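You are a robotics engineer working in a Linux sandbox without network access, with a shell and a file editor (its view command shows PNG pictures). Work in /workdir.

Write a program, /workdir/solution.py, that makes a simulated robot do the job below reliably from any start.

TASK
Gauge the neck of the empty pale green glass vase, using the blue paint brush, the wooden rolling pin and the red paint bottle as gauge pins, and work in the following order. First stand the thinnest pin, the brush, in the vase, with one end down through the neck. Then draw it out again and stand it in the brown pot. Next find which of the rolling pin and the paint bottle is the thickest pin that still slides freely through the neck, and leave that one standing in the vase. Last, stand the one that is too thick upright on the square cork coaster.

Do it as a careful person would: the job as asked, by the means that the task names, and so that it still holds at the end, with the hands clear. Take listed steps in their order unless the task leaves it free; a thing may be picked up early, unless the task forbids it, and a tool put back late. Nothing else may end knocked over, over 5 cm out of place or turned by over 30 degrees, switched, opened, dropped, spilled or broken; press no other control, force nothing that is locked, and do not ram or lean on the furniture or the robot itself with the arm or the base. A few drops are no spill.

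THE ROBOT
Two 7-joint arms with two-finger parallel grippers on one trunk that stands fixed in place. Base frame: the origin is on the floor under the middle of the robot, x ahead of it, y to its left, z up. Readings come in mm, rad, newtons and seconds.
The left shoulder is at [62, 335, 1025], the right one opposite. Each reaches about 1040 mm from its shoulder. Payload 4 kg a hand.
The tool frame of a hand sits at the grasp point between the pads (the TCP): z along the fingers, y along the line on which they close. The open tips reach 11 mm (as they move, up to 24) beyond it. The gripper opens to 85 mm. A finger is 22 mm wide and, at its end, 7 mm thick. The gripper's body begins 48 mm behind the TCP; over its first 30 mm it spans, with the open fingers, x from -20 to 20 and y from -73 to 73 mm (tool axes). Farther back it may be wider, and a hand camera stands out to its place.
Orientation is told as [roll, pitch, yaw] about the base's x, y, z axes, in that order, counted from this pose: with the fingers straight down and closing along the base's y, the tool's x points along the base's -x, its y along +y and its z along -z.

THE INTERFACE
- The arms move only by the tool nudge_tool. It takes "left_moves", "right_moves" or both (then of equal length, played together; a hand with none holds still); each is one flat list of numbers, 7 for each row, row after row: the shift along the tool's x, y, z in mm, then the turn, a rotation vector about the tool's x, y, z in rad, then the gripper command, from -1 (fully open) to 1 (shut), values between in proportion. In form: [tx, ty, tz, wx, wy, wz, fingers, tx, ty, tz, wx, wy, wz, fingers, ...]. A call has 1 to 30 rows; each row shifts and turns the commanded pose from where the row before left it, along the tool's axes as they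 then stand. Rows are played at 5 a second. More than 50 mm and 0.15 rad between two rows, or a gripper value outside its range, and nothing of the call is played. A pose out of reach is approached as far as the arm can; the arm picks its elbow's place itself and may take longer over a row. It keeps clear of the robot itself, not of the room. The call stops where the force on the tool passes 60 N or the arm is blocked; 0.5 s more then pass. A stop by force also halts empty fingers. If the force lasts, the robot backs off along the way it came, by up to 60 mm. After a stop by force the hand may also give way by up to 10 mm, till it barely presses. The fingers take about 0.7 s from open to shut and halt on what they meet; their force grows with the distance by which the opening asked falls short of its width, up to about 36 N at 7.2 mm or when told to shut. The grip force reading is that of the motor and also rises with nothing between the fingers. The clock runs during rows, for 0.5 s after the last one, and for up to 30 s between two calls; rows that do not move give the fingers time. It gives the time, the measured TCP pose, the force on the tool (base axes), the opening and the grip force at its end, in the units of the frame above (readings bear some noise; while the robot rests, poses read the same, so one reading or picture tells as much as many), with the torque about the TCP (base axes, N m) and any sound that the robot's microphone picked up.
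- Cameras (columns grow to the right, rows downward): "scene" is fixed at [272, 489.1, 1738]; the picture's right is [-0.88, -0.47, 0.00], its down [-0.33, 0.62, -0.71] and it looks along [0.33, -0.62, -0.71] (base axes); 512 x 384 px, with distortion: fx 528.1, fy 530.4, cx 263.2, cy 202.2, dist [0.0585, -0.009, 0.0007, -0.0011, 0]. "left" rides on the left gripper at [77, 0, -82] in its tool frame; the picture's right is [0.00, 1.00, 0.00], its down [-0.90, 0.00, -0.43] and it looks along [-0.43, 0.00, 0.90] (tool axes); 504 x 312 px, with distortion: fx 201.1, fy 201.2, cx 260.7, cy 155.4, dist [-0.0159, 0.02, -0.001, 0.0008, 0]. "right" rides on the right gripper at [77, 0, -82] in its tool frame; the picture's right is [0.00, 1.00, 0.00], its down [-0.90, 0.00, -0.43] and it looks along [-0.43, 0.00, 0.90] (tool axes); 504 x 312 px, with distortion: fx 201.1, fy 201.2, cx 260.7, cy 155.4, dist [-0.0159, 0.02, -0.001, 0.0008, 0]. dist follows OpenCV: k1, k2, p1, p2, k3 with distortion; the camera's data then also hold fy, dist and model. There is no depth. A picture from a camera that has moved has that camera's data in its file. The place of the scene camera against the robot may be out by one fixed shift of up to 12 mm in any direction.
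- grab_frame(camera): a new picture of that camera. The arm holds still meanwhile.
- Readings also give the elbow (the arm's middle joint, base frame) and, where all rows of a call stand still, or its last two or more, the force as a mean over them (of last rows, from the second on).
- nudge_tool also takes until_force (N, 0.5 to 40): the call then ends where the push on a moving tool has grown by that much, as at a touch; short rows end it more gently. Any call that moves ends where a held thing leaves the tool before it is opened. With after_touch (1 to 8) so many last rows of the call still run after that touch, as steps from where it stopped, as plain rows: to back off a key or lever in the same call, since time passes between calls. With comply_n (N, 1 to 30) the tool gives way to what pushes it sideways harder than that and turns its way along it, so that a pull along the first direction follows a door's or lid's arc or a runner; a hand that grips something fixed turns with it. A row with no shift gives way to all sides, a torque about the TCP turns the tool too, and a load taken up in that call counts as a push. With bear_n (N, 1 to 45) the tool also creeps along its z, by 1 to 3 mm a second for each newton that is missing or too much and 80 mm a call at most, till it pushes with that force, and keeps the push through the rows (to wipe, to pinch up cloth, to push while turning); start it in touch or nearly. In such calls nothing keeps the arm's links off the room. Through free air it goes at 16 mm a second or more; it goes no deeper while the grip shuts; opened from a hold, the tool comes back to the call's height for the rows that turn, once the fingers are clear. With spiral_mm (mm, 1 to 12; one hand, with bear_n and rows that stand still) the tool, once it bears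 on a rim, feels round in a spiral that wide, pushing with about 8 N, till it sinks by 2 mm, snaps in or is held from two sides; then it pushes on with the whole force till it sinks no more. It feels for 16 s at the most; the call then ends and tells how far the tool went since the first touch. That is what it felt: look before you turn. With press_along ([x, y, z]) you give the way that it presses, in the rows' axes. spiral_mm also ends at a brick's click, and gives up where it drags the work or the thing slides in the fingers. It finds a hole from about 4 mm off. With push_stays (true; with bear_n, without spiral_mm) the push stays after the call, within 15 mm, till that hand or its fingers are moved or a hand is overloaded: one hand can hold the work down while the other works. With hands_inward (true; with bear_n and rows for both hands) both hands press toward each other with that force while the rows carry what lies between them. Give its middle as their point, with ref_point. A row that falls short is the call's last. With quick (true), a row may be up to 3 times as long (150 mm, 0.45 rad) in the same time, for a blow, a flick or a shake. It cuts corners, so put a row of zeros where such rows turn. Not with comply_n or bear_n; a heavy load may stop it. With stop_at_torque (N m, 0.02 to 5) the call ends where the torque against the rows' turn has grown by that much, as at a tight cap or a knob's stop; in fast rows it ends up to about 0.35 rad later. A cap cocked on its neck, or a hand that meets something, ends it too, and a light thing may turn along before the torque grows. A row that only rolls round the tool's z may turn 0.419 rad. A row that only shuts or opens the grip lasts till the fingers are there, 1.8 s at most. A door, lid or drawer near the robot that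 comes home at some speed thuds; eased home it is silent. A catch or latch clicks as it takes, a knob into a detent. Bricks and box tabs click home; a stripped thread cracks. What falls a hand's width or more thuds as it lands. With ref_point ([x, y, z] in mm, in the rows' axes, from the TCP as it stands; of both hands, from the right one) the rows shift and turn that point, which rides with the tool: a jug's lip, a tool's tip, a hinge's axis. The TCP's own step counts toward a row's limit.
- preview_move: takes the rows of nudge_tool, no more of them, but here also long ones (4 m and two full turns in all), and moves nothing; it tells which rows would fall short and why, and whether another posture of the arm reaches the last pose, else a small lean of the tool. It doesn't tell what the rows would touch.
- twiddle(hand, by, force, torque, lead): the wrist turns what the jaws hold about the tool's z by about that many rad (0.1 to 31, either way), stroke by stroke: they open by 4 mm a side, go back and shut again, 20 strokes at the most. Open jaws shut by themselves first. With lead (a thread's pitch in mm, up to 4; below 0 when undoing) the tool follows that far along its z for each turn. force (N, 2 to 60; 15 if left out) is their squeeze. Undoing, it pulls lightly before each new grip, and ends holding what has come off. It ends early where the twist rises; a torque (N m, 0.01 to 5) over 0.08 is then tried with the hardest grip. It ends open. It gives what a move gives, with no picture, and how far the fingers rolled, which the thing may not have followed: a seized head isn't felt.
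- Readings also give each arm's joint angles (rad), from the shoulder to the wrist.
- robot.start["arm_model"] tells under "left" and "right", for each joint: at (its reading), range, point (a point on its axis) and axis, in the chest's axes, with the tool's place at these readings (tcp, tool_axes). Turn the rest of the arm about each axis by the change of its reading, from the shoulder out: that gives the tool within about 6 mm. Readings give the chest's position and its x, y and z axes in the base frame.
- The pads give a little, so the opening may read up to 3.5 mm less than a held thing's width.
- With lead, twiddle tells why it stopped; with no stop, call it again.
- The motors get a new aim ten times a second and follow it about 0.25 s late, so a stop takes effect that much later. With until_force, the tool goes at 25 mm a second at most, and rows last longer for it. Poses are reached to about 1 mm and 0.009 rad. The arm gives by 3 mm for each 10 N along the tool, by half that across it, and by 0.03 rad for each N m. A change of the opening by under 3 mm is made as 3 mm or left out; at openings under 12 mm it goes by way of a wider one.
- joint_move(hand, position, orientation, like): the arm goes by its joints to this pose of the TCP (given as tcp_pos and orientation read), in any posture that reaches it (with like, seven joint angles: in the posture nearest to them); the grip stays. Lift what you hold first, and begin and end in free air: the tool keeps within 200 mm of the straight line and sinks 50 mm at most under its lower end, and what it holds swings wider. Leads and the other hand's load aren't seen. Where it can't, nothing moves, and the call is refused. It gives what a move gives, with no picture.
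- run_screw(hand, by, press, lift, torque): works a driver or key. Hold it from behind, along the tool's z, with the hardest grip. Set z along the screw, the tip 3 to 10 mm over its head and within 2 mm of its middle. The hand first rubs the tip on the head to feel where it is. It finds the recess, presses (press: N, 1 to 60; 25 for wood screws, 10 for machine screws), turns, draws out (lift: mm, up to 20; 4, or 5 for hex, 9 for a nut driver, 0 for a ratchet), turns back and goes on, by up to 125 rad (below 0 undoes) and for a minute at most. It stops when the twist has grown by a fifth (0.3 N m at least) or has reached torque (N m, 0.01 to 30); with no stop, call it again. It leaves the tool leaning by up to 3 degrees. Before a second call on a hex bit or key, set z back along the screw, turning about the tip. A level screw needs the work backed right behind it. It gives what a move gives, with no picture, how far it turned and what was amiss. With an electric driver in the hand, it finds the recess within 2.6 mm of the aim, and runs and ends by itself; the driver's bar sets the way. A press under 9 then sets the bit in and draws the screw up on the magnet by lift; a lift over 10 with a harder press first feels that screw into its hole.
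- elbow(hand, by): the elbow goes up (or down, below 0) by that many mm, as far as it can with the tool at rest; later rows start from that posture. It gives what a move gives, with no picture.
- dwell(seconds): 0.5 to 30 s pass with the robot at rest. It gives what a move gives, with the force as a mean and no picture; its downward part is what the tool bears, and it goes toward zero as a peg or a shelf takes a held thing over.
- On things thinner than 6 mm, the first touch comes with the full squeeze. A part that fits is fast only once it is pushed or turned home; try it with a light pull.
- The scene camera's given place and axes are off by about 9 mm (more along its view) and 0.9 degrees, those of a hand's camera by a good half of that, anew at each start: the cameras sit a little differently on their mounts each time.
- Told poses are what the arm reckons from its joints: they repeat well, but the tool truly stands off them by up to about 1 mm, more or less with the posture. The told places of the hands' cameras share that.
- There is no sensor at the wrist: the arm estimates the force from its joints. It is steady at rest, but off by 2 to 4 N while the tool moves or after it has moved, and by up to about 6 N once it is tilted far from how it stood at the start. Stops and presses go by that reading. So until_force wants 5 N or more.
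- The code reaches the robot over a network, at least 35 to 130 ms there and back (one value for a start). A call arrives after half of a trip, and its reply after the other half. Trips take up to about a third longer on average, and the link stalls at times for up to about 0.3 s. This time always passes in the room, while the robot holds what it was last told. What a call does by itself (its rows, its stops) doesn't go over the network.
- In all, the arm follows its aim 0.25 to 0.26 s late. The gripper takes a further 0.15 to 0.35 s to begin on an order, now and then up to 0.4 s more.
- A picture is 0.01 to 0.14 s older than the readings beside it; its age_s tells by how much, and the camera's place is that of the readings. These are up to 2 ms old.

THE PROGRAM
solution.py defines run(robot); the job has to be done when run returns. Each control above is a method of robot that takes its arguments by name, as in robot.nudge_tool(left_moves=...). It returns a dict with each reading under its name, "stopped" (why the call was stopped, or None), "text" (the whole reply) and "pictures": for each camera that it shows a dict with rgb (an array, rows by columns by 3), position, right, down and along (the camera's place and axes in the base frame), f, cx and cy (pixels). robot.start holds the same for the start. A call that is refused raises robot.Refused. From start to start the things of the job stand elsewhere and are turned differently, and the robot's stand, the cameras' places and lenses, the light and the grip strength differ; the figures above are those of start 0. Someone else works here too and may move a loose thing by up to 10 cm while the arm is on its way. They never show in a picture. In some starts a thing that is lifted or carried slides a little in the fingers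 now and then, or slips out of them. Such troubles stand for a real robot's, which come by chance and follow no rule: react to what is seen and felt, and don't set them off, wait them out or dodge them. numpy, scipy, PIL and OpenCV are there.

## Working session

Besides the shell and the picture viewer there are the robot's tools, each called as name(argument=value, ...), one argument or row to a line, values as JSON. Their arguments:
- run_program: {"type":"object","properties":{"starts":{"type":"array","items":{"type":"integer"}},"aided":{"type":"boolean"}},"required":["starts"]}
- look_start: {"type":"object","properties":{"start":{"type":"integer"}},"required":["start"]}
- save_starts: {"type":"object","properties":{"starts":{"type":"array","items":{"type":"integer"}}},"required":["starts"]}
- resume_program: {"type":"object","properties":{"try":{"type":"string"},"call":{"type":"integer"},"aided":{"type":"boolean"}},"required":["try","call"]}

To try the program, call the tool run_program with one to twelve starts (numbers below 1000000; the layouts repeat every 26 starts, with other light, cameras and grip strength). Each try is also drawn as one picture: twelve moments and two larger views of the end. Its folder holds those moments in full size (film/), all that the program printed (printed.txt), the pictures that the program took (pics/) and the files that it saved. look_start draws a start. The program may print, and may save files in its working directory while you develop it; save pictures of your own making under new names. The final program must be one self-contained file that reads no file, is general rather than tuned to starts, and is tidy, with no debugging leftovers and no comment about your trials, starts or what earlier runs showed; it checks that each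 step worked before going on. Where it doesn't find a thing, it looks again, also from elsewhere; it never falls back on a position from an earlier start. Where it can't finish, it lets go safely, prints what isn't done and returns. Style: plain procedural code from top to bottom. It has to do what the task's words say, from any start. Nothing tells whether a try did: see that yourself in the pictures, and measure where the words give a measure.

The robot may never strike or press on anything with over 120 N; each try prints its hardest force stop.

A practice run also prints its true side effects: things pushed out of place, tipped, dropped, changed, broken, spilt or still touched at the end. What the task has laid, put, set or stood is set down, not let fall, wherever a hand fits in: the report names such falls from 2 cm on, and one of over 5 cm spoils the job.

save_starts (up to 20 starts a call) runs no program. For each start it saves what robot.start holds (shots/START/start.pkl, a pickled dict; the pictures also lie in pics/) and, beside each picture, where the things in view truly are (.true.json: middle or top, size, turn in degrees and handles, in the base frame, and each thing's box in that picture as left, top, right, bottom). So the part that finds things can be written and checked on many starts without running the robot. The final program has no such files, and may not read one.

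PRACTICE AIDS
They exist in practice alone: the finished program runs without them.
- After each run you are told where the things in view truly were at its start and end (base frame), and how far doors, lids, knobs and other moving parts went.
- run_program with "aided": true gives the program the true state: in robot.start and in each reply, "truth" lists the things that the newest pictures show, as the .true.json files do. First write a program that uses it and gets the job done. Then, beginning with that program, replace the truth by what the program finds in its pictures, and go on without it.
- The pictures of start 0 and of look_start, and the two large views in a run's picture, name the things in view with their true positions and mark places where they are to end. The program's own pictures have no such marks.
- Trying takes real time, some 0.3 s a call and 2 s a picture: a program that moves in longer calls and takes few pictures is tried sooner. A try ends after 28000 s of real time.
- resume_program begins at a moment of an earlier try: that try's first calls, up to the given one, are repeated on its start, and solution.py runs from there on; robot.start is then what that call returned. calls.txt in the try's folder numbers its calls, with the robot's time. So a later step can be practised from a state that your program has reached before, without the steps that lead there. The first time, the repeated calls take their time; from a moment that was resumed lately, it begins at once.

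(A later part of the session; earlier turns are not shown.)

```bash
cd /workdir; cat src/b_kin.py src/c_clear.py; cat dev/tail.py dev/tr.sh dev/common.py build.sh
```

```text
# ---------------------------------------------------------------- kinematics

def read_arm(start, hand):
    """The arm's joint axes and tool pose, with all joints at zero."""
    model, chest = start["arm_model"][hand], np.array(start["chest position"])
    tool_axes = Rotation.from_matrix(np.transpose(model["tool_axes"])).as_matrix()
    arm = SimpleNamespace(axes=unit(np.array(model["axis"])), points=model["point"] + chest,
                          tool=frame(model["tcp"] + chest, tool_axes), limits=np.array(model["range"]))
    tool, points, axes = forward(arm, -np.array([model["at"]]))
    arm.tool, arm.points, arm.axes = tool[0], points[0], axes[0]
    return arm


def forward(arm, joints):
    """Tool poses, joint points and joint axes for rows of joint angles."""
    rotation, shift = np.tile(np.eye(3), (len(joints), 1, 1)), np.zeros((len(joints), 3))
    points, axes = np.empty((2, len(joints), 7, 3))
    sines, versines = np.sin(joints)[..., None, None], 1 - np.cos(joints)[..., None, None]
    for i in range(7):
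        points[:, i], axes[:, i] = rotation @ arm.points[i] + shift, rotation @ arm.axes[i]
        skew = np.cross(np.eye(3), arm.axes[i])
        rotation = rotation @ (np.eye(3) + sines[:, i] * skew + versines[:, i] * (skew @ skew))
        shift = points[:, i] - rotation @ arm.points[i]
    return frame(shift, rotation) @ arm.tool, points, axes


def euler_zyz(rotation, sign):
    return np.stack([np.arctan2(sign * rotation[:, 1, 2], sign * rotation[:, 0, 2]),
                     sign * np.arccos(np.clip(rotation[:, 2, 2], -1, 1)),
                     np.arctan2(sign * rotation[:, 2, 1], -sign * rotation[:, 2, 0])], axis=1)


def rough_joints(arm, tools, swivel, wrist_sign):
    """Joint angles in closed form, neglecting the links' small side offsets."""
    shoulder = np.append(arm.points[5, :2], arm.points[1, 2])
    upper, fore = np.diff(arm.points[[1, 3, 5], 2])
    reach = tools[:, :3, 3] - tools[:, :3, 2] * (arm.tool[2, 3] - arm.points[5, 2]) - shoulder
    span = np.linalg.norm(reach, axis=1)
    elbow = np.arccos(np.clip((span ** 2 - upper ** 2 - fore ** 2) / (2 * upper * fore), -1, 1))
    lean = np.arccos(reach[:, 2] / span) - np.arctan2(fore * np.sin(elbow), upper + fore * np.cos(elbow))
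    heading = np.arctan2(reach[:, 1], reach[:, 0])
    upper_arm = about(unit(reach), swivel) @ about(Z, heading) @ about(Y, lean)
    first = euler_zyz(upper_arm, np.where(upper_arm[:, 2, 0] <= 0, 1, -1))
    rest = np.swapaxes(upper_arm @ about(Y, elbow), 1, 2) @ tools[:, :3, :3] @ arm.tool[:3, :3].T
    return np.column_stack([first, elbow, euler_zyz(rest, wrist_sign)]) * np.sign(arm.axes.sum(axis=1))


def track(arm, joints, tools, rounds=3):
    """Take the joints to nearby tool poses by the least joint motion; also says which got there."""
    for done in range(rounds + 1):
        now, points, axes = forward(arm, joints)
        error = np.hstack([(tools[..., :3, 3] - now[:, :3, 3]) / 300,
                           turn_vector(tools[..., :3, :3] @ np.swapaxes(now[:, :3, :3], 1, 2))])
        if done == rounds:
            return joints, np.abs(error).max(axis=1) < 0.002
        slopes = np.concatenate([np.cross(axes, now[:, None, :3, 3] - points) / 300, axes], axis=2)
        normal = np.swapaxes(slopes, 1, 2) @ slopes + 1e-4 * np.eye(6)
        joints = joints + np.clip((slopes @ np.linalg.solve(normal, error[..., None]))[..., 0], -0.3, 0.3)


def strain(arm, joints):
    """0 for an easy posture, 1 and more close to a joint's end or to a straight elbow or wrist."""
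    room = np.minimum(joints - arm.limits[:, 0], arm.limits[:, 1] - joints).min(axis=-1)
    terms = [(0.4 - room) / 0.32, (0.7 - joints[..., 3]) / 0.4, (0.6 - np.abs(joints[..., 5])) / 0.35]
    return np.maximum(np.max(terms, axis=0), 0)


def postures(arm, tools):
    """Rough joint angles that reach the tool poses, and the index of the pose that each reaches."""
    index, swivel, sign = grid(np.arange(len(tools)), np.radians([-50, -25, 0, 25, 50]), [-1, 1])
    joints = rough_joints(arm, tools[index], swivel, sign)
    good = strain(arm, joints) < 1
    return joints[good], index[good]


# ---------------------------------------------------------------- clearance

def tip_reach(opening):
    """How far the finger tips stand beyond the TCP."""
    return np.sqrt(57.15 ** 2 - (opening / 2 - 4.9) ** 2) - 32.6


def pad_spheres(opening):
    """Spheres, as rows of x, y, z and radius in the tool frame, that cover the finger pads."""
    return np.array([(x, side * (opening / 2 + 5), tip_reach(opening) - back, 5.5)
                     for x in (-6, 6) for side in (-1, 1) for back in (5, 18, 31)])


def body_spheres(opening):
    """Spheres that cover the finger links, the gripper's body, its cameras and the wrist."""
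    knuckle = np.array([opening / 2 + 14, tip_reach(opening) - 50])
    crank = np.array([58, -72 - 20 * opening / OPEN])
    paired = [(x, *link, 14) for x in (-6, 6) for link in (knuckle, (knuckle + crank) / 2, crank)]
    paired += [(0, opening / 4 + 10, tip_reach(opening) - 68, 19), (0, 18, -88, 26),
               (80, 10, -100, 21), (54, 28, -155, 25), (-36, 8, -104, 22)]
    single = [(0, 0, z, 42) for z in (-122, -150, -185, -220, -250)]
    single += [(55, 0, -117, 12), (54, 0, -155, 25), (0, 0, -280, 50), (0, 0, -310, 64)]
    return np.array(paired + [(x, -y, z, r) for x, y, z, r in paired] + single)


def thing_spheres(name, pose, count=14):
    radius = radius_of(name)
    heights = np.linspace(radius, length_of(name) - 4 if name == "bottle" else length_of(name) - radius, count)
    return np.column_stack([apply(pose, heights[:, None] * Z), radius_at(name, heights) + 1])


def placed(poses, spheres):
    centres = apply(poses, spheres[:, :3])
    return np.concatenate([centres, np.broadcast_to(spheres[:, 3:], centres.shape[:-1] + (1,))], axis=-1)


def link_spheres(points):
    """Spheres that cover the upper arm and the forearm, from the joints' points."""
    shares = np.linspace(0, 1, 6)[:, None]
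    upper = points[:, 1:2] + (points[:, 3:4] - points[:, 1:2]) * shares
    fore = points[:, 3:4] + (points[:, 5:6] - points[:, 3:4]) * shares[1:-1]
    radii = np.broadcast_to(np.array([68, 54, 52, 52, 56, 70, 58, 50, 46, 48.0])[:, None], (len(points), 10, 1))
    return np.concatenate([np.concatenate([upper, fore], axis=1), radii], axis=-1)


def arm_spheres(arm, joints, on_tool):
    tools, points, _ = forward(arm, joints)
    return np.concatenate([placed(tools, on_tool), link_spheres(points)], axis=1)


def solid(pose, half_sizes, radius=0.0):
    """A box about the pose, widened in its x and y by the radius: with no width, a cylinder."""
    return inverse(pose), np.array(half_sizes, float), radius


def box(pose, low, high):
    return solid(pose @ frame(np.add(low, high) / 2), np.subtract(high, low) / 2)


def thing_solids(name, pose):
    if name == "coaster":
        return [box(pose, (-COASTER_HALF, -COASTER_HALF, 0), (COASTER_HALF, COASTER_HALF, COASTER_TOP))]
    parts = {"bottle": [(0, 128, 25), (128, 172, 15)], "vase": [(0, 80, 44), (80, 136, 38)]}
    return [solid(pose @ frame(Z * (low + high) / 2), (0, 0, (high - low) / 2), radius)
            for low, high, radius in parts.get(name, [(0, length_of(name), radius_of(name))])]


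def cabinet_solid(cell):
    return box(cell.cabinet, (*-CABINET_HALF, -CABINET_HEIGHT), (*CABINET_HALF, 0))


def room_solids(cell):
    """The robot's post, the wall behind the cabinet with its sill, and the plants beyond its far side."""
    wall, side = CABINET_HALF
    return [solid(frame(), (0, 0, 2500), 60),
            box(cell.cabinet, (wall + WALL_GAP, -2000, -1000), (wall + 500, 2000, 2000)),
            box(cell.cabinet, (wall - 150, -2000, -1000), (wall + 500, -420, 250)),
            box(cell.cabinet, (-1200, side + 50, -1000), (-100, 1000, 235)),
            box(cell.cabinet, (-100, side + 70, -1000), (wall, 1000, 130)),
            box(cell.cabinet, (-1200, side, -1000), (-520, 1000, 800))]


def obstacles(cell, leave_out=()):
    """All that a hand must keep clear of, apart from the other arm."""
    if cell.cabinet is None:
        return [box(frame(), (260, -1000, 0), (1400, 1000, CABINET_HEIGHT + 220))]
    solids = room_solids(cell) + ([] if "cabinet" in leave_out else [cabinet_solid(cell)])
    for name, pose in cell.things.items():
        if name not in leave_out and name != cell.held:
            solids += thing_solids(name, pose)
    return solids


def clearance(spheres, solids, others=None):
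    """The least gap of each set of spheres to the solids and to some other spheres."""
    centres, radii = spheres[..., :3], spheres[..., 3]
    gaps = np.full(radii.shape, 1000.0)
    for to_solid, half_sizes, radius in solids:
        out = np.abs(centres @ to_solid[:3, :3].T + to_solid[:3, 3]) - half_sizes
        dx, dy, dz = out[..., 0], out[..., 1], out[..., 2]
        across = np.hypot(np.maximum(dx, 0), np.maximum(dy, 0)) + np.minimum(np.maximum(dx, dy), 0) - radius
        gap = np.hypot(np.maximum(across, 0), np.maximum(dz, 0)) + np.minimum(np.maximum(across, dz), 0)
        gaps = np.minimum(gaps, gap)
    if others is not None:
        between = cdist(centres.reshape(-1, 3), others[:, :3]) - others[:, 3]
        gaps = np.minimum(gaps, between.min(axis=1).reshape(gaps.shape))
    return (gaps - radii).min(axis=-1)


def hand_spheres(cell, hand):
    """Spheres in the tool frame that cover the hand as it is now, and what it holds."""
    opening = opening_of(cell, hand)
    spheres = [pad_spheres(opening), body_spheres(opening)]
    if cell.held and cell.holder == hand:
        spheres.append(thing_spheres(cell.held, cell.in_hand))
    return np.vstack(spheres)


def resting_spheres(cell, hand, joints=None):
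    """A whole arm as an obstacle to the other one, with some room to spare."""
    joints = joints_of(cell, hand) if joints is None else joints
    return arm_spheres(cell.arms[hand], joints[None], hand_spheres(cell, hand))[0] + [0, 0, 0, 25]




# ======== development hooks ========
import pickle, time, copy
np.set_printoptions(precision=1, suppress=True, linewidth=200)
TN={'paint brush':'brush','rolling pin':'rolling pin','paint bottle':'bottle','daisy vase':'vase','glazed pot':'pot','cork coaster':'coaster'}
DEV=SimpleNamespace(truth={},looks=[],pics=[],fits={},calls=0,log=open('trace.txt','w'),t0=time.time())
def trace(*a): print(*a,file=DEV.log,flush=True)
class Spy:
    def __init__(s,r): s.r=r;s.start=r.start;s.Refused=r.Refused
    def __getattr__(s,k):
        f=getattr(s.r,k)
        def g(**kw):
            DEV.calls+=1
            try: x=f(**kw)
            except s.Refused as e:
                trace('  REFUSED',k,e,{a:np.round(b,2).tolist() if a!='hand' else b for a,b in kw.items() if 'moves' not in a});raise
            for t in x.get('truth') or []:
                if 'centre' in t and t['name'] in TN: DEV.truth[TN[t['name']]]=t
            if k=='grab_frame': DEV.pics.append((kw['camera'],x['pictures'][kw['camera']]))
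            elif 'time' in x:
                h=kw.get('hand') or ('left' if 'left_moves' in kw else 'right')
                trace(f"  #{DEV.calls} t{x['time']:.0f} {k[:5]} {h[0]} n{len(kw.get(h+'_moves',[]))//7} uf{kw.get('until_force')}",np.array(x[h+'_tcp_pos']),'F',np.array(x[h+'_contact_force']),'w',x[h+'_grip_width'],x[h+'_finger_force'],'q',np.array(x[h+'_joint angles']),(x['stopped'] or '')[:130])
                if x.get('heard'): trace('     HEARD',x['heard'])
            return x
        return g
_locate,_look,_run,_new_cell=locate,look,run,new_cell
def locate(cell,views,name):
    f=_locate(cell,views,name);DEV.fits[name]=f;return f
def state(cell): return copy.deepcopy({k:v for k,v in vars(cell).items() if k not in('robot','reading')})|{'reading':{k:v for k,v in cell.reading.items() if k not in('pictures',)}}
def look(cell):
    st=state(cell);DEV.pics.clear();DEV.truth={};t=time.time()
    seen=_look(cell);out=[]
    for n in THINGS:
        f=DEV.fits.get(n);T=DEV.truth.get(n)
        e=(axis_points(n,f.pose,3)[1]-T['centre']).round(0).astype(int).tolist() if f and T else '?'
        out.append(f"{n[:3]}{'*' if n==cell.held else ''}{'' if n in seen else ' UNSEEN'} {e} s{f.support:.2f} d{f.doubt:.1f}"+(f" t{np.degrees(tilt_of(f.pose)):.0f}/{T and T['tilt']}" if n in PINS else '') if f else n+' none')
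    trace(f"LOOK {len(DEV.looks)} #{DEV.calls} {time.time()-t:.1f}s",' | '.join(out).replace(', ',','))
    DEV.looks.append(dict(state=st,pics=list(DEV.pics),truth=dict(DEV.truth),after=copy.deepcopy(cell.things)))
    return seen
def traced(name):
    f=globals()[name]
    def g(cell,*a,**k):
        trace('>',name,[x for x in a if isinstance(x,(str,float,int))],'#',DEV.calls)
        try: r=f(cell,*a,**k)
        except Trouble as e: trace('! ',name,e);raise
        if isinstance(r,(bool,float,np.floating,np.bool_)): trace('<',name,r)
        if name=='plan_pick' and r: p=r[0];t=p.tool;trace(f"  plan {p.hand} c{p.cost:.1f} h{t[2,3]:.0f} dip{np.degrees(-np.arcsin(t[2,2])):.0f} {'up' if t[2,0]>0 else 'dn'} e{int(p.end[2,3]>0)} r{np.degrees(p.roll):.0f}")
        if name=='survey': trace('  cabinet',cell.cabinet[:3,3])
        return r
    globals()[name]=g
for _n in ('survey','stand','pick','plan_pick','carry','lower','let_go','feel_down','watch','back_off','try_bottle','check_result','give_up','line_up'): traced(_n)
def run(robot):
    try: _run(Spy(robot))
    finally:
        pickle.dump(DEV.looks,open('looks.pkl','wb'));trace('real',time.time()-DEV.t0)
#!/bin/bash
grep -v 'EXTRA\|TEXT' runs/$1/trace.txt | grep -B${2:-8} -A${3:-1} -m${4:-4} '^!  \(stand\|try_b\|check_r\)' | cut -c1-${W:-250}
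import glob,pickle,time,sys,os
for _f in sorted(glob.glob('/workdir/src/[a-y]_*.py')): exec(compile(open(_f).read(),_f,'exec'))
np.set_printoptions(precision=2,suppress=True,linewidth=170)
TN={'paint brush':'brush','rolling pin':'rolling pin','paint bottle':'bottle','daisy vase':'vase','glazed pot':'pot','cork coaster':'coaster'}
def truth_poses(truth,out=None):
    out={} if out is None else out
    for t in truth or []:
        if 'centre' not in t: continue
        c=np.array(t['centre']);y=np.radians(t['yaw'])
        if t['name']=='bunch of daisies': out['daisies']=frame(c);continue
        n=TN.get(t['name'])
        if n is None: continue
        if n in('brush','rolling pin'):
            a=np.array([np.cos(y),np.sin(y),0]);out[n]=along(c-a*length_of(n)/2,a)
        else: out[n]=frame(c-Z*length_of(n)/2,about(Z,y))
    return out
def surveys():
    return sorted(glob.glob('/workdir/runs/00[67]_start*/log.pkl'))
def log_truth(log):
    out={}
    for l in log: truth_poses(l[2].get('truth'),out)
    return out
def blank_cell(s):
    cell=SimpleNamespace(robot=None,reading=s,arms={h:read_arm(s,h) for h in HANDS},asked={h:OPEN for h in HANDS},cabinet=None,things={},held=None,holder=None,in_hand=None,dice=np.random.default_rng(0),corrections={c:frame() for c in ('scene',)+HANDS},whites={})
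    cell.mounts={h:inverse(tool_of(cell,h))@told_pose(s['pictures'][h]) for h in HANDS}
    return cell
def draw(cell,view,names=None,S=3,span=3,poses=None):
    im=cv2.resize(np.clip(view.rgb[:,:,::-1]*205,0,255).astype(np.uint8),None,fx=S,fy=S,interpolation=cv2.INTER_CUBIC)
    im[cv2.resize(view.sight,None,fx=S,fy=S,interpolation=cv2.INTER_NEAREST)<2000]//=np.array([2,1,1],np.uint8)
    poses=poses or dict(cell.things,cabinet=cell.cabinet)
    for n in names or poses:
        P,G,O=match_outline(cell,view,n,poses[n],span)
        if not len(P): continue
        px,_=project(cell,view,P);d=unit((G@camera_pose(cell,view)[:3,:3])[:,:2])
        for p,dd,o in zip(px,d,O):
            f=lambda q: tuple(np.round((q+0.5)*S-0.5).astype(int))
            if np.isfinite(o): cv2.line(im,f(p),f(p+dd*o),(255,0,255),1);cv2.circle(im,f(p),1,(0,255,0),-1)
            else: cv2.circle(im,f(p),1,(0,0,255),-1)
    return im
def mont(ims,cols,f='/workdir/dev/v.png'):
    h=max(i.shape[0] for i in ims);w=max(i.shape[1] for i in ims)
    ims=[cv2.copyMakeBorder(i,0,h-i.shape[0],0,w-i.shape[1],0) for i in ims]
    while len(ims)%cols: ims.append(np.zeros_like(ims[0]))
    cv2.imwrite(f,np.vstack([np.hstack(ims[i:i+cols]) for i in range(0,len(ims),cols)]))
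def do_survey(log):
    cell=blank_cell(log[0][2]);views=[]
    for cam,c,r in log[1:]:
        cell.reading=r;views.append(make_view(cell,cam,c))
    hv=[v for v in views if v.camera!='scene']
    cell.cabinet=find_cabinet(cell,hv)
    for v in views[::-1]: read_colours(cell,v)
    sc={}
    for n in THINGS:
        c=resting_poses(cell,hv,n,n in('brush','rolling pin'))
        e=evidence(cell,hv,probe_points(n),c,8);cell.things[n]=c[e.argmax()];sc[n]=e.max()
    calibrate(cell,hv,(7,5,3))
    aim_scene_camera(cell,views[-1])
    calibrate(cell,views,(5,3,2.5,2.5))
    return cell,views,sc
def errs(cell,T):
    out={}
    for n in THINGS:
        a,b=axis_points(n,cell.things[n]),axis_points(n,T[n])
        if n=='rolling pin' and np.linalg.norm(a[0]-b[0])>100: b=b[::-1]
        d=(a-b).mean(0)
        if n in('brush','rolling pin'): d=np.array([d@T[n][:3,2],d@T[n][:3,1],d[2]])
        out[n]=d
    return out
def truth_calibrated(log):
    """cell with things at the truth and the cameras fitted to them"""
    global RESTING
    cell,views,sc=do_survey(log);T=log_truth(log)
    for n in THINGS: cell.things[n]=T[n]
    cell.cabinet[2,3]=930
    keep=RESTING;RESTING=(0.3,0.3,0.01,1e-5,1e-5,0.005)
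    calibrate(cell,views,(4,3,2.5));RESTING=keep
    return cell,views,T
def crop(cell,view,name,S=8,pad=12,span=3,over=True):
    px,d=project(cell,view,np.vstack([apply(cell.things[name],np.array([[x,y,z]],float)) for x in(-radius_of(name),radius_of(name)) for y in(-radius_of(name),radius_of(name)) for z in (0,length_of(name))]))
    lo=np.maximum(px.min(0)-pad,0).astype(int);hi=(px.max(0)+pad).astype(int)
    im=draw(cell,view,[name] if over else [],S=S,span=span) if over else cv2.resize(np.clip(view.rgb[:,:,::-1]*205,0,255).astype(np.uint8),None,fx=S,fy=S,interpolation=cv2.INTER_CUBIC)
    return im[lo[1]*S:hi[1]*S,lo[0]*S:hi[0]*S]
import json
def shot_cell(s):
    st=pickle.load(open(f'/workdir/shots/{s}/start.pkl','rb'));cell=blank_cell(st);T={}
    for k in (s,s+26):
        for f in glob.glob(f'/workdir/shots/{k}/pics/*.true.json'): truth_poses(json.load(open(f))['things'],T)
    cell.mishaps=0
    if 'daisies' in T:
        R=about(Z,-np.pi/4);p=T.pop('daisies')[:3,3]-R@[-309,359,0];cell.cabinet=frame([p[0],p[1],930],R)
    cell.things=T
    return cell
def load_look(run,i):
    L=pickle.load(open(f'/workdir/runs/{run}/looks.pkl','rb'))[i]
    cell=SimpleNamespace(**L['state'],robot=None)
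    views=[read_colours(cell,make_view(cell,c,p)) for c,p in L['pics']]
    return cell,views,L
#!/bin/bash
cd /workdir
python - "$@" <<'P'
import glob,sys
parts=[open(f).read().strip('\n') for f in sorted(glob.glob('src/[a-y]_*.py'))]
s='\n\n\n'.join(parts)+'\n'
for f in sys.argv[1:]: s+=open(f).read()
open('solution.py','w').write(s)
compile(s,'solution.py','exec')
P
```

```bash
cd /workdir; grep -v 'EXTRA\|TEXT' runs/012_start7/trace.txt | sed -n '1,400p' | grep -n -A150 '^> pick' | head -190 | cut -c1-230
```

```text
34:> pick ['brush', 'vase'] # 46
35-> plan_pick ['brush', 'vase'] # 46
36-  plan right c2.7 h172 dip-0 up e0 r-6
37-> watch ['left'] # 46
38-  #47 t86 joint l n0 ufNone [ 533.6   86.1 1115.4] F [-0.9  3.2  1.1] w 85.0 0.0 q [ 0.   0.2 -0.   1.9 -1.2  0.8  1.7] 
39-< watch True
40-  #48 t88 joint r n0 ufNone [ 567.3 -200.  1164.3] F [-0.3  0.7  1.3] w 85.0 0.1 q [ 0.   0.4  0.   1.1 -0.4  1.5  1. ] 
41-  #49 t91 joint r n0 ufNone [ 663.4  -49.5 1030.5] F [-2.3 -1.  -1.3] w 85.0 0.0 q [0.5 0.9 0.  0.4 0.1 1.7 0.6] 
42-  #50 t92 nudge r n1 ufNone [ 663.4  -49.5 1030.2] F [-2.2 -1.1 -1.5] w 28.1 0.1 q [0.5 0.9 0.  0.4 0.1 1.7 0.6] 
43-  #51 t93 nudge r n2 ufNone [ 663.4  -49.5 1030.1] F [-2.2 -1.2 -1.5] w 28.1 0.0 q [0.5 0.9 0.  0.4 0.1 1.7 0.6] 
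44-LOOK 2 #54 4.2s pot [0,0,-1] s0.68 d0.3 | vas [0,-1,-1] s0.85 d0.3 | coa [0,-2,-1] s0.81 d0.4 | bot [0,-2,-1] s0.73 d0.7 t0/0 | rol [1,-2,-1] s0.63 d0.5 t90/0 | bru [0,-2,-1] s0.97 d0.3 t90/0
45-  #55 t96 nudge r n8 uf9.0 [666.4 -51.8 998.4] F [-1.8 -1.3 -1.5] w 28.1 0.1 q [0.5 0.9 0.  0.6 0.1 1.6 0.6] 
46-LOOK 3 #58 3.2s pot [0,0,-1] s0.71 d0.3 | vas [0,-1,-1] s0.82 d0.3 | coa [0,-2,-1] s0.86 d0.4 | bot [0,-2,-1] s0.59 d0.7 t0/0 | rol [0,-1,-1] s0.55 d0.4 t90/0 | bru [0,-2,-1] s0.94 d0.3 t90/0
47-  #59 t100 nudge r n9 uf9.0 [670.4 -53.5 960.7] F [-1.5  0.  -1.5] w 28.1 0.1 q [0.5 0.9 0.  0.7 0.1 1.5 0.6] 
48-> feel_down ['right', 16] # 59
49-  #60 t103 nudge r n21 uf5.0 [670.4 -53.6 955.9] F [-0.3 -1.2  0.5] w 28.1 0.2 q [ 0.5  0.9 -0.   0.7  0.1  1.5  0.6] stopped in row 12 (right hand): the force on the tool changed by as much as was asked; the commanded pose now
50-< feel_down True
51-  #61 t104 nudge r n1 ufNone [670.4 -53.8 957. ] F [-0.4 -0.4 -0.6] w 28.1 0.1 q [ 0.5  0.9 -0.   0.7  0.1  1.5  0.6] 
52-LOOK 4 #64 2.8s pot [0,0,-1] s0.78 d0.3 | vas [0,-1,-1] s0.84 d0.3 | coa [0,-2,-1] s0.92 d0.4 | bot [0,-2,-1] s0.55 d0.7 t0/0 | rol [0,-1,-1] s0.64 d0.4 t90/0 | bru [1,-2,0] s0.91 d0.5 t90/30
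53-!  pick the brush has moved
54-!  stand the brush has moved
55-> back_off ['left'] # 64
56-> back_off ['right'] # 64
57-  #65 t108 nudge r n16 uf9.0 [ 663.4  -49.4 1031.9] F [ 0.  -0.1 -0.9] w 28.1 0.1 q [0.5 0.9 0.  0.4 0.1 1.7 0.6] 
58-  #66 t110 nudge r n1 ufNone [ 663.2  -49.  1032.2] F [ 0.   0.  -0.6] w 85.0 0.2 q [0.5 0.9 0.  0.4 0.1 1.7 0.6] 
59-  #67 t111 nudge r n2 ufNone [ 663.2  -49.  1032.2] F [ 0.   0.  -0.6] w 85.0 0.0 q [0.5 0.9 0.  0.4 0.1 1.7 0.6] 
60-> stand ['brush', 'vase'] # 67
61-LOOK 5 #70 1.9s pot [0,0,-1] s0.63 d0.3 | vas [0,-1,-1] s0.83 d0.3 | coa [0,-2,-1] s0.80 d0.4 | bot [0,-2,-1] s0.71 d0.6 t0/0 | rol [1,-2,-1] s0.67 d0.5 t90/0 | bru [1,-2,0] s0.93 d0.4 t90/30
62:> pick ['brush', 'vase'] # 70
63-> plan_pick ['brush', 'vase'] # 70
64-  plan right c5.0 h172 dip-0 up e1 r6
65-> watch ['left'] # 70
66-  #71 t115 joint l n0 ufNone [ 581.6  125.  1127.4] F [-0.8  2.5 -0.8] w 85.0 0.0 q [-0.   0.2 -0.   1.7 -1.   0.9  2.2] 
67-< watch True
68-  #72 t120 joint r n0 ufNone [ 669.5  -66.3 1031.4] F [-1.8 -1.1 -2.1] w 85.0 0.0 q [ 0.5  0.9  0.   0.5  0.1  1.7 -0.9] 
69-  #73 t126 joint r n0 ufNone [ 675.6  -82.7 1030.3] F [-1.  -0.5 -1.2] w 85.0 0.1 q [ 0.4  0.9  0.   0.5  0.   1.7 -2.5] 
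70-  #74 t127 nudge r n1 ufNone [ 675.6  -82.7 1030.2] F [-1.  -0.5 -1.2] w 27.7 0.0 q [ 0.4  0.9  0.   0.5  0.   1.7 -2.5] 
71-  #75 t128 nudge r n2 ufNone [ 675.6  -82.6 1030.2] F [-0.9 -0.4 -1.2] w 27.7 0.0 q [ 0.4  0.9  0.   0.5  0.   1.7 -2.5] 
72-LOOK 6 #78 3.0s pot [0,0,-1] s0.83 d0.2 | vas [0,-1,-1] s0.90 d0.3 | coa [0,-2,-1] s0.94 d0.3 | bot [0,-1,-1] s0.61 d0.5 t0/0 | rol [0,-1,-1] s0.77 d0.3 t90/0 | bru [0,-1,0] s0.96 d0.3 t90/30
73-  #79 t131 nudge r n8 uf9.0 [677.8 -84.5 998.1] F [-2.8  1.6 -0.9] w 27.7 0.1 q [ 0.4  0.9  0.1  0.6  0.   1.6 -2.5] 
74-LOOK 7 #82 2.0s pot [0,0,-1] s0.76 d0.2 | vas [0,-1,-1] s0.91 d0.3 | coa [0,-2,-1] s0.90 d0.3 | bot [0,-2,-1] s0.59 d0.4 t0/0 | rol [0,-1,-1] s0.76 d0.2 t90/0 | bru [0,-1,0] s0.98 d0.3 t90/30
75-  #83 t134 nudge r n9 uf9.0 [680.5 -85.5 961.2] F [-0.9  0.7 -1.9] w 27.7 0.1 q [ 0.4  0.9  0.1  0.7  0.   1.5 -2.5] 
76-> feel_down ['right', 16] # 83
77-  #84 t138 nudge r n21 uf5.0 [679.8 -85.8 956. ] F [ 1.3 -1.6 -0.8] w 27.7 0.2 q [ 0.4  0.9  0.   0.7  0.1  1.5 -2.5] stopped in row 13 (right hand): the force on the tool changed by as much as was asked; the commanded pose now
78-< feel_down True
79-  #85 t138 nudge r n1 ufNone [680.3 -85.8 956.9] F [ 1.1 -1.5 -1.4] w 27.7 0.0 q [ 0.4  0.9  0.   0.7  0.1  1.5 -2.5] 
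80-LOOK 8 #88 2.3s pot [0,0,-1] s0.73 d0.3 | vas [0,-1,-1] s0.93 d0.3 | coa [0,-2,-1] s0.86 d0.3 | bot [0,-2,-1] s0.65 d0.8 t0/0 | rol [1,-1,-1] s0.70 d0.2 t90/0 | bru [0,-1,0] s1.00 d0.3 t90/30
81-  #89 t141 nudge r n1 ufNone [679.5 -84.9 959.7] F [-3.   0.6  3. ] w 0.0 22.9 q [ 0.4  0.9  0.   0.7  0.1  1.5 -2.5] 
82-  #90 t142 nudge r n2 ufNone [679.5 -84.9 959.7] F [-3.   0.6  3. ] w 0.0 22.1 q [ 0.4  0.9  0.   0.7  0.1  1.5 -2.5] 
83-!  pick the fingers did not close on the brush
84-!  stand the fingers did not close on the brush
85-> back_off ['left'] # 90
86-> back_off ['right'] # 90
87-  #91 t144 nudge r n1 ufNone [679.5 -85.  959.7] F [-1.5 -0.6 -1.7] w 26.1 0.1 q [ 0.4  0.9  0.   0.7  0.1  1.5 -2.5] 
88-  #92 t145 nudge r n2 ufNone [679.5 -85.  959.9] F [-1.6 -0.7 -1.7] w 26.1 0.1 q [ 0.4  0.9  0.   0.7  0.1  1.5 -2.5] 
89-  #93 t148 nudge r n15 uf9.0 [ 673.1  -81.  1031.8] F [-1.6  0.2 -1.3] w 26.1 0.0 q [ 0.4  0.9  0.   0.5  0.1  1.7 -2.5] 
90-  #94 t150 nudge r n1 ufNone [ 673.1  -81.  1031.9] F [-1.7  0.2 -1.2] w 84.6 0.1 q [ 0.4  0.9  0.   0.5  0.1  1.7 -2.5] 
91-  #95 t151 nudge r n2 ufNone [ 673.1  -81.  1031.9] F [-1.6  0.2 -1.2] w 84.6 0.1 q [ 0.4  0.9  0.   0.5  0.1  1.7 -2.5] 
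92-> stand ['brush', 'vase'] # 95
93-LOOK 9 #98 2.1s pot [0,0,-1] s0.81 d0.2 | vas [0,-1,-1] s0.85 d0.3 | coa [0,-2,-1] s0.96 d0.3 | bot [0,-1,-1] s0.61 d0.5 t0/0 | rol [0,-1,-1] s0.78 d0.2 t90/0 | bru [0,-1,0] s0.97 d0.3 t90/90
94:> pick ['brush', 'vase'] # 98
95-> plan_pick ['brush', 'vase'] # 98
96-  plan right c5.7 h172 dip-0 up e1 r6
97-> watch ['left'] # 98
98-  #99 t153 joint l n0 ufNone [ 585.5  122.1 1128. ] F [-2.3  2.8 -0.4] w 85.0 0.1 q [-0.   0.2 -0.   1.7 -1.   0.9  2.2] 
99-< watch True
100-  #100 t155 joint r n0 ufNone [ 679.6  -85.6 1029.9] F [ 0.1  0.  -1.4] w 84.6 0.0 q [ 0.3  1.  -0.4  0.4  0.5  1.7 -2.6] 
101-  #101 t156 nudge r n1 ufNone [ 679.2  -85.  1030.6] F [-1.3  0.5 -1.2] w 28.5 0.1 q [ 0.3  1.  -0.4  0.4  0.5  1.7 -2.6] 
102-  #102 t158 nudge r n2 ufNone [ 679.2  -85.1 1030.5] F [-1.2  0.4 -1.2] w 28.5 0.0 q [ 0.3  1.  -0.4  0.4  0.5  1.7 -2.6] 
103-LOOK 10 #105 2.5s pot [0,0,-1] s0.85 d0.2 | vas [0,-1,-1] s0.89 d0.3 | coa [0,-2,-1] s1.00 d0.3 | bot [0,-1,-1] s0.60 d0.5 t0/0 | rol [0,-1,-1] s0.78 d0.3 t90/0 | bru [0,-1,0] s0.97 d0.3 t90/90
104-  #106 t161 nudge r n8 uf9.0 [682.  -86.9 997.4] F [-1.  -0.3  0.1] w 28.5 0.1 q [ 0.3  1.  -0.4  0.6  0.5  1.6 -2.6] 
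105-LOOK 11 #109 3.0s pot [0,0,-1] s0.76 d0.2 | vas [0,-1,-1] s0.88 d0.3 | coa [0,-2,-1] s0.90 d0.3 | bot [0,-2,-1] s0.61 d0.4 t0/0 | rol [0,-1,-1] s0.77 d0.3 t90/0 | bru [0,-1,0] s0.98 d0.3 t90/90
106-  #110 t164 nudge r n9 uf9.0 [684.5 -88.5 961.5] F [-0.4 -0.5 -2.1] w 28.5 0.3 q [ 0.3  1.  -0.5  0.6  0.5  1.5 -2.7] 
107-> feel_down ['right', 16] # 110
108-  #111 t168 nudge r n20 uf5.0 [684.9 -87.9 955.8] F [-1.5  1.5 -2.2] w 28.5 0.1 q [ 0.3  1.  -0.5  0.7  0.5  1.5 -2.7] stopped in row 15 (right hand): the force on the tool changed by as much as was asked; the commanded pose n
109-< feel_down True
110-  #112 t168 nudge r n1 ufNone [684.8 -88.1 956.9] F [-1.5  2.3 -3.3] w 28.5 0.0 q [ 0.3  1.  -0.5  0.7  0.5  1.5 -2.7] 
111-LOOK 12 #115 2.0s pot [0,0,-1] s0.71 d0.3 | vas [0,-1,-1] s0.88 d0.3 | coa [0,-2,-1] s0.82 d0.3 | bot [0,-2,-1] s0.62 d0.9 t0/0 | rol [1,-1,-1] s0.70 d0.2 t90/0 | bru [0,-1,0] s0.98 d0.3 t90/90
112-  #116 t171 nudge r n1 ufNone [685.1 -88.  960.1] F [-2.8  0.3  2.2] w 0.0 18.2 q [ 0.3  1.  -0.5  0.7  0.5  1.5 -2.7] 
113-  #117 t172 nudge r n2 ufNone [685.1 -87.9 960.1] F [-2.7  0.4  2.2] w 0.0 18.2 q [ 0.3  1.  -0.5  0.7  0.5  1.5 -2.7] 
114-!  pick the fingers did not close on the brush
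115-!  stand the fingers did not close on the brush
116-> back_off ['left'] # 117
117-> back_off ['right'] # 117
118-  #118 t173 nudge r n1 ufNone [685. -88. 957.] F [-2.3 -0.8  0.1] w 26.1 0.1 q [ 0.3  1.  -0.5  0.7  0.5  1.5 -2.7] 
119-  #119 t174 nudge r n2 ufNone [685.  -88.  957.1] F [-2.3 -0.7  0.1] w 26.1 0.1 q [ 0.3  1.  -0.5  0.7  0.5  1.5 -2.7] 
120-  #120 t178 nudge r n15 uf9.0 [ 678.   -83.9 1031.8] F [-0.2 -0.7 -0.8] w 26.1 0.0 q [ 0.3  1.  -0.4  0.4  0.5  1.7 -2.6] 
121-  #121 t179 nudge r n1 ufNone [ 678.4  -83.9 1031.8] F [-0.1 -1.5 -2.7] w 85.0 0.0 q [ 0.3  1.  -0.4  0.4  0.5  1.8 -2.6] 
122-  #122 t180 nudge r n2 ufNone [ 678.4  -83.8 1031.6] F [-0.2 -1.5 -2.8] w 85.0 0.1 q [ 0.3  1.  -0.4  0.4  0.5  1.8 -2.6] 
123-> stand ['brush', 'vase'] # 122
124-LOOK 13 #125 2.0s pot [0,0,-1] s0.84 d0.2 | vas [0,-1,-1] s0.88 d0.3 | coa [0,-2,-1] s0.98 d0.3 | bot [0,-1,-1] s0.60 d0.5 t0/0 | rol [0,-1,-1] s0.79 d0.2 t90/0 | bru [0,-1,0] s0.96 d0.3 t90/30
125:> pick ['brush', 'vase'] # 125
126-> plan_pick ['brush', 'vase'] # 125
127-  plan right c4.8 h172 dip-0 up e1 r6
128-> watch ['left'] # 125
129-  #126 t183 joint l n0 ufNone [ 578.8  125.8 1127.4] F [ 0.   3.3 -0.7] w 85.0 0.0 q [-0.   0.2 -0.   1.7 -1.   0.9  2.2] 
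130-< watch True
131-  #127 t185 joint r n0 ufNone [ 673.   -81.  1030.3] F [-1.6 -0.2 -1.2] w 85.0 0.1 q [ 0.4  0.9  0.   0.5  0.1  1.7 -2.5] 
132-  #128 t186 nudge r n1 ufNone [ 673.   -81.  1030.1] F [-1.5 -0.2 -1.1] w 28.1 0.0 q [ 0.4  0.9  0.   0.5  0.1  1.7 -2.5] 
133-  #129 t187 nudge r n2 ufNone [ 673.   -80.9 1030.2] F [-1.5 -0.2 -1.2] w 28.1 0.0 q [ 0.4  0.9  0.   0.5  0.1  1.7 -2.5] 
134-LOOK 14 #132 1.9s pot [0,0,-1] s0.84 d0.2 | vas [0,-1,-1] s0.92 d0.3 | coa [0,-2,-1] s0.99 d0.3 | bot [0,-1,-1] s0.60 d0.5 t0/0 | rol [0,-1,-1] s0.79 d0.3 t90/0 | bru [0,-1,0] s0.96 d0.3 t90/30
135-  #133 t190 nudge r n8 uf9.0 [674.9 -82.5 997.4] F [-2.5 -1.  -0.8] w 28.1 0.0 q [ 0.4  0.9  0.   0.6  0.1  1.6 -2.5] 
136-LOOK 15 #136 2.5s pot [0,0,-1] s0.76 d0.3 | vas [0,-1,-1] s0.92 d0.3 | coa [0,-2,-1] s0.90 d0.3 | bot [0,-2,-1] s0.61 d0.5 t0/0 | rol [1,-1,-1] s0.78 d0.2 t90/0 | bru [0,-1,0] s0.97 d0.3 t90/30
137-  #137 t193 nudge r n9 uf9.0 [679.4 -84.3 961.3] F [-1.5 -0.7  0.6] w 28.1 0.1 q [ 0.4  0.9  0.   0.7  0.1  1.5 -2.5] 
138-> feel_down ['right', 16] # 137
139-  #138 t197 nudge r n21 uf5.0 [679.4 -84.5 956. ] F [-1.9 -1.3  0.7] w 28.5 0.7 q [ 0.4  0.9  0.   0.7  0.1  1.4 -2.5] stopped in row 15 (right hand): the force on the tool changed by as much as was asked; the commanded pose n
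140-< feel_down True
141-  #139 t198 nudge r n1 ufNone [679.3 -84.2 956.8] F [-1.3 -0.5  0. ] w 28.1 0.1 q [ 0.4  0.9  0.   0.7  0.1  1.4 -2.5] 
142-LOOK 16 #142 1.9s pot [0,0,-1] s0.73 d0.3 | vas [0,-1,-1] s0.92 d0.3 | coa [0,-2,-1] s0.87 d0.3 | bot [0,-2,-1] s0.65 d0.8 t0/0 | rol [1,-1,-1] s0.71 d0.2 t90/0 | bru [0,-1,0] s1.00 d0.3 t90/30
143-  #143 t200 nudge r n1 ufNone [679.7 -84.1 959.9] F [-1.6 -1.2  3.9] w 0.0 21.4 q [ 0.4  0.9  0.   0.7  0.1  1.4 -2.5] 
144-  #144 t201 nudge r n2 ufNone [679.7 -84.1 959.9] F [-1.6 -1.2  4. ] w 0.0 20.7 q [ 0.4  0.9  0.   0.7  0.1  1.4 -2.5] 
145-!  pick the fingers did not close on the brush
146-!  stand the fingers did not close on the brush
147-> back_off ['left'] # 144
148-> back_off ['right'] # 144
149-  #145 t203 nudge r n1 ufNone [679.9 -84.3 956.8] F [-0.5 -2.1  0.1] w 26.1 0.0 q [ 0.4  0.9  0.   0.7  0.1  1.4 -2.5] 
150-  #146 t204 nudge r n2 ufNone [680.  -84.3 957.2] F [-0.5 -2.1  0.1] w 26.1 0.0 q [ 0.4  0.9  0.   0.7  0.1  1.4 -2.5] 
151-  #147 t208 nudge r n16 uf9.0 [ 672.3  -80.5 1031.2] F [-1.1 -0.3 -0.9] w 26.1 0.0 q [ 0.4  0.9  0.   0.5  0.1  1.7 -2.5] 
152-  #148 t209 nudge r n1 ufNone [ 672.2  -80.5 1031.5] F [-1.3 -0.4 -0.8] w 84.6 0.2 q [ 0.4  0.9  0.   0.5  0.1  1.7 -2.5] 
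153-  #149 t210 nudge r n2 ufNone [ 672.2  -80.5 1031.5] F [-1.3 -0.3 -0.8] w 84.6 0.1 q [ 0.4  0.9  0.   0.5  0.1  1.7 -2.5] 
154-> stand ['brush', 'vase'] # 149
155-LOOK 17 #152 3.1s pot [0,0,-1] s0.84 d0.2 | vas [0,-1,-1] s0.87 d0.3 | coa [0,-2,-1] s0.96 d0.3 | bot [0,-2,-1] s0.61 d0.4 t0/0 | rol [0,-1,-1] s0.78 d0.2 t90/0 | bru [0,-1,0] s0.97 d0.3 t90/30
156:> pick ['brush', 'vase'] # 152
157-> plan_pick ['brush', 'vase'] # 152
158-  plan right c5.3 h172 dip-0 up e1 r6
159-> watch ['left'] # 152
160-  #153 t213 joint l n0 ufNone [ 584.1  123.3 1127.8] F [-1.3  2.3 -0.6] w 85.0 0.1 q [-0.   0.2 -0.   1.7 -1.   0.9  2.2] 
161-< watch True
162-  #154 t214 joint r n0 ufNone [ 678.1  -84.  1030.3] F [-0.2  0.1 -2.1] w 84.6 0.1 q [ 0.4  0.9  0.   0.5  0.1  1.7 -2.5] 
163-  #155 t215 nudge r n1 ufNone [ 678.1  -84.3 1030.7] F [-0.3  0.  -1.9] w 28.1 0.0 q [ 0.4  0.9  0.   0.5  0.1  1.7 -2.5] 
164-  #156 t216 nudge r n2 ufNone [ 678.1  -84.3 1030.6] F [-0.3  0.  -1.9] w 28.1 0.0 q [ 0.4  0.9  0.   0.5  0.1  1.7 -2.5] 
165-LOOK 18 #159 1.8s pot [0,0,-1] s0.84 d0.2 | vas [0,-1,-1] s0.92 d0.3 | coa [0,-2,-1] s0.96 d0.3 | bot [0,-2,-1] s0.61 d0.6 t0/0 | rol [0,-1,-1] s0.77 d0.3 t90/0 | bru [0,-1,0] s0.96 d0.3 t90/30
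166-  #160 t219 nudge r n8 uf9.0 [681.1 -84.9 997.2] F [-1.5 -0.1 -0.7] w 28.1 0.0 q [ 0.4  0.9  0.   0.6  0.1  1.6 -2.5] 
167-LOOK 19 #163 2.2s pot [0,0,-1] s0.76 d0.2 | vas [0,-1,-1] s0.91 d0.3 | coa [0,-2,-1] s0.91 d0.3 | bot [0,-2,-1] s0.64 d0.4 t0/0 | rol [1,-1,-1] s0.76 d0.2 t90/0 | bru [0,0,0] s0.98 d0.3 t90/30
168-  #164 t223 nudge r n9 uf9.0 [683.7 -87.5 961.5] F [-1.9 -1.7 -0.9] w 28.1 0.1 q [ 0.4  0.9  0.   0.7  0.1  1.5 -2.5] 
169-> feel_down ['right', 16] # 164
170-  #165 t226 nudge r n21 uf5.0 [683.8 -87.5 955.8] F [-0.2 -1.3 -0.9] w 28.1 0.3 q [ 0.4  0.9  0.   0.7  0.1  1.5 -2.5] stopped in row 15 (right hand): the force on the tool changed by as much as was asked; the commanded pose n
171-< feel_down True
172-  #166 t227 nudge r n1 ufNone [683.6 -87.7 956.7] F [ 0.6 -0.8 -1.1] w 28.1 0.1 q [ 0.4  0.9  0.   0.7  0.1  1.5 -2.5] 
173-LOOK 20 #169 4.1s pot [0,0,-1] s0.73 d0.3 | vas [0,-1,-1] s0.93 d0.3 | coa [0,-2,-1] s0.79 d0.3 | bot [0,-2,-1] s0.60 d0.9 t0/0 | rol [1,-1,-1] s0.70 d0.2 t90/0 | bru [0,0,0] s1.00 d0.3 t90/30
174-  #170 t229 nudge r n1 ufNone [684.1 -87.4 959.8] F [-1.7 -0.1  2.1] w 0.0 18.2 q [ 0.4  0.9  0.   0.7  0.1  1.5 -2.5] 
175-  #171 t230 nudge r n2 ufNone [684.1 -87.4 959.8] F [-1.8 -0.1  2. ] w 0.0 18.2 q [ 0.4  0.9  0.   0.7  0.1  1.5 -2.5] 
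176-!  pick the fingers did not close on the brush
177-!  stand the fingers did not close on the brush
178-> back_off ['left'] # 171
179-> back_off ['right'] # 171
180-  #172 t232 nudge r n1 ufNone [683.9 -87.6 957. ] F [-0.9 -0.4 -2.2] w 26.1 0.1 q [ 0.4  0.9  0.   0.7  0.1  1.5 -2.5] 
181-  #173 t232 nudge r n2 ufNone [684.  -87.6 957.2] F [-1.  -0.4 -2.3] w 26.1 0.0 q [ 0.4  0.9  0.   0.7  0.1  1.5 -2.5] 
182-  #174 t236 nudge r n15 uf9.0 [ 676.8  -83.2 1031.7] F [-0.6  0.5 -1.1] w 26.1 0.0 q [ 0.4  0.9  0.   0.5  0.1  1.7 -2.5] 
183-  #175 t238 nudge r n1 ufNone [ 676.7  -83.3 1031.8] F [ 0.5 -0.3 -0.4] w 85.0 0.0 q [ 0.4  0.9  0.   0.4  0.1  1.7 -2.5] 
184-  #176 t239 nudge r n2 ufNone [ 676.7  -83.3 1031.8] F [ 0.4 -0.3 -0.4] w 85.0 0.1 q [ 0.4  0.9  0.   0.4  0.1  1.7 -2.5] 
185-> stand ['brush', 'vase'] # 176
186-LOOK 21 #179 2.0s pot [0,0,-1] s0.79 d0.2 | vas [0,-1,-1] s0.89 d0.3 | coa [0,-2,-1] s0.98 d0.3 | bot [0,-1,-1] s0.60 d0.6 t0/0 | rol [0,-1,-1] s0.77 d0.2 t90/0 | bru [0,-1,0] s0.96 d0.3 t90/90
187:> pick ['brush', 'vase'] # 179
188-> plan_pick ['brush', 'vase'] # 179
189-  plan right c6.3 h174 dip7 up e1 r0
190-> watch ['left'] # 179
191-  #180 t241 joint l n0 ufNone [ 588.   120.8 1127.8] F [-1.1  4.1 -0.5] w 85.0 0.0 q [-0.   0.2 -0.   1.7 -1.   0.9  2.2] 
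192-< watch True
193-  #181 t242 joint r n0 ufNone [ 684.8 -100.4 1030.4] F [-1.2  0.3 -2.9] w 85.0 0.1 q [ 0.3  0.9  0.   0.5 -0.1  1.6 -2.4] 
194-  #182 t244 nudge r n1 ufNone [ 684.9 -100.4 1029.9] F [-1.3 -0.6 -1.8] w 28.9 0.1 q [ 0.3  0.9  0.   0.5 -0.1  1.6 -2.4] 
195-  #183 t245 nudge r n2 ufNone [ 684.8 -100.4 1029.9] F [-1.3 -0.6 -1.9] w 28.9 0.1 q [ 0.3  0.9  0.   0.5 -0.1  1.6 -2.4] 
196-LOOK 22 #186 2.0s pot [0,0,-1] s0.75 d0.2 | vas [0,-1,-1] s0.86 d0.3 | coa [0,-2,-1] s0.94 d0.3 | bot [0,-2,-1] s0.59 d0.5 t0/0 | rol [0,-1,-1] s0.78 d0.2 t90/0 | bru [0,-1,0] s0.97 d0.3 t90/90
197-  #187 t248 nudge r n8 uf9.0 [686.5 -97.  996.9] F [-0.5  0.5  0.8] w 28.9 0.1 q [ 0.3  0.9  0.   0.6 -0.1  1.5 -2.4] 
198-LOOK 23 #190 2.5s pot [0,0,-1] s0.78 d0.2 | vas [0,-1,-1] s0.90 d0.3 | coa [0,-2,-1] s0.91 d0.3 | bot [0,-2,-1] s0.65 d0.9 t0/0 | rol [0,-1,-1] s0.80 d0.2 t90/0 | bru [0,-1,0] s0.96 d0.3 t90/90
199-  #191 t251 nudge r n9 uf9.0 [689.2 -93.5 962.2] F [-1.9 -3.8 -0.1] w 28.9 0.0 q [ 0.3  0.9  0.   0.7 -0.1  1.4 -2.4] 
200-> feel_down ['right', 16] # 191
201-  #192 t255 nudge r n20 uf5.0 [689.  -93.  955.2] F [-1.7 -2.5  0.4] w 28.9 0.1 q [ 0.3  0.9  0.   0.7 -0.1  1.4 -2.4] stopped in row 15 (right hand): the force on the tool changed by as much as was asked; the commanded pose n
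202-< feel_down True
203-  #193 t256 nudge r n1 ufNone [688.8 -93.1 956. ] F [-1.9 -1.9 -0.6] w 28.9 0.0 q [ 0.3  0.9  0.   0.7 -0.1  1.4 -2.4] 
204-LOOK 24 #196 2.5s pot [0,0,-1] s0.73 d0.3 | vas [0,-1,-1] s0.93 d0.3 | coa [0,-1,-1] s0.83 d0.3 | bot [0,-2,-1] s0.65 d0.8 t0/0 | rol [1,-1,-1] s0.69 d0.2 t90/0 | bru [0,-1,0] s0.95 d0.3 t90/90
205-  #197 t258 nudge r n1 ufNone [689.4 -92.7 961.1] F [-2.1 -1.2  4.1] w 0.0 18.3 q [ 0.3  0.9  0.   0.8 -0.1  1.4 -2.4] 
206-  #198 t259 nudge r n2 ufNone [689.5 -92.7 961.1] F [-2.1 -1.2  4.4] w 0.0 17.2 q [ 0.3  0.9  0.   0.7 -0.1  1.4 -2.4] 
207-!  pick the fingers did not close on the brush
208-!  stand the fingers did not close on the brush
209-> back_off ['left'] # 198
210-> back_off ['right'] # 198
211-  #199 t260 nudge r n1 ufNone [689.4 -92.7 961.2] F [-1.4 -0.8 -1.9] w 26.1 0.1 q [ 0.3  0.9  0.   0.7 -0.1  1.4 -2.4] 
212-  #200 t261 nudge r n2 ufNone [689.4 -92.7 961.4] F [-1.4 -0.8 -1.9] w 26.1 0.1 q [ 0.3  0.9  0.   0.7 -0.1  1.4 -2.4] 
213-  #201 t265 nudge r n16 uf9.0 [ 684.3 -100.  1031. ] F [-0.5 -2.4 -2.2] w 26.1 0.0 q [ 0.3  0.9  0.   0.6 -0.1  1.6 -2.4] 
214-  #202 t267 nudge r n1 ufNone [ 684.1 -100.  1031.3] F [-2.1 -0.8 -1.6] w 85.0 0.0 q [ 0.3  0.9  0.   0.5 -0.1  1.6 -2.4] 
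215-  #203 t268 nudge r n2 ufNone [ 684.1 -100.  1031.4] F [-2.1 -0.8 -1.7] w 85.0 0.0 q [ 0.3  0.9  0.   0.5 -0.1  1.6 -2.4] 
216-> stand ['brush', 'vase'] # 203
217-LOOK 25 #206 2.4s pot [0,0,-1] s0.77 d0.2 | vas [0,-1,-1] s0.87 d0.2 | coa [0,-2,-1] s0.98 d0.3 | bot [0,-1,-1] s0.66 d0.4 t0/0 | rol [0,-1,-1] s0.82 d0.2 t90/0 | bru [0,-1,0] s0.96 d0.3 t90/90
218:> pick ['brush', 'vase'] # 206
219-> plan_pick ['brush', 'vase'] # 206
220-  plan right c6.2 h172 dip-0 up e1 r6
221-> watch ['left'] # 206
222-  #207 t270 joint l n0 ufNone [ 588.   121.  1127.9] F [-1.3  4.3 -0.3] w 85.0 0.0 q [-0.   0.2 -0.   1.7 -1.   0.9  2.2] 
223-< watch True
```

```bash
cd /workdir; ls runs/012_start7 runs/012_start7/film; ls runs/012_start7/pics | head -5;  ls runs/012_start7/pics | wc -l; cat runs/012_start7/printed.txt | head -30; cat shots/7/pics/*scene*.true.json | head -80
```

```text
runs/012_start7:
calls.txt
film
film.png
looks.pkl
pics
printed.txt
solution.py
trace.txt

runs/012_start7/film:
00_0s.png
01_35s.png
02_79s.png
03_97s.png
04_127s.png
05_151s.png
06_198s.png
07_239s.png
08_268s.png
09_287s.png
10_318s.png
11_343s.png
000_left.json
000_left.png
000_right.json
000_right.png
000_scene.json
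228
Done: find the things.
Mishap: the brush has moved.
Mishap: the fingers did not close on the brush.
Mishap: the fingers did not close on the brush.
Mishap: the fingers did not close on the brush.
Mishap: the fingers did not close on the brush.
Mishap: the fingers did not close on the brush.
Mishap: the fingers did not close on the brush.
Mishap: the fingers did not close on the brush.
Not done: stand the brush in the vase; draw the brush out and stand it in the pot; try the bottle in the neck; put the bottle aside; slide the rolling pin through the neck and leave it in the vase; stand the bottle on the coaster; check the result with the hands clear.
{"time_s": 0.0, "things": [{"name": "paint brush", "centre": [644.0, -102.0, 934.0], "size": [230.0, 8.0, 9.0], "yaw": 61.0, "tilt": 0, "foot_top_z": [929.0, 939.0], "box": [219, 170, 255, 274]}, {"name": "daisy vase", "top": [729.0, 120.0, 935.0], "size": [41.0, 41.0], "yaw": -51.0}, {"name": "pinch pot", "top": [581.0, 77.0, 935.0], "size": [41.0, 41.0], "yaw": 100.0}, {"name": "rolling pin", "centre": [778.0, -70.0, 947.0], "size": [280.0, 34.0, 34.0], "yaw": 45.0, "tilt": 0, "foot_top_z": [930.0, 964.0], "box": [175, 201, 206, 363]}, {"name": "paint bottle", "centre": [790.0, -266.0, 1016.0], "size": [50.0, 50.0, 172.0], "yaw": -24.0, "tilt": 0, "foot_top_z": [930.0, 1102.0], "box": [85, 157, 130, 227]}, {"name": "cork coaster", "centre": [861.0, -119.0, 932.0], "size": [90.0, 90.0, 4.0], "yaw": -65.0, "tilt": 0, "foot_top_z": [930.0, 934.0], "box": [99, 263, 172, 327]}, {"name": "glazed pot", "centre": [581.0, 77.0, 965.0], "size": [70.0, 70.0, 70.0], "yaw": 100.0, "tilt": 0, "foot_top_z": [930.0, 1000.0], "box": [315, 221, 359, 276]}, {"name": "daisy vase", "centre": [729.0, 120.0, 998.0], "size": [88.0, 84.0, 136.0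], "yaw": -51.0, "tilt": 0, "foot_top_z": [930.0, 1066.0], "box": [267, 281, 324, 359]}]}
```

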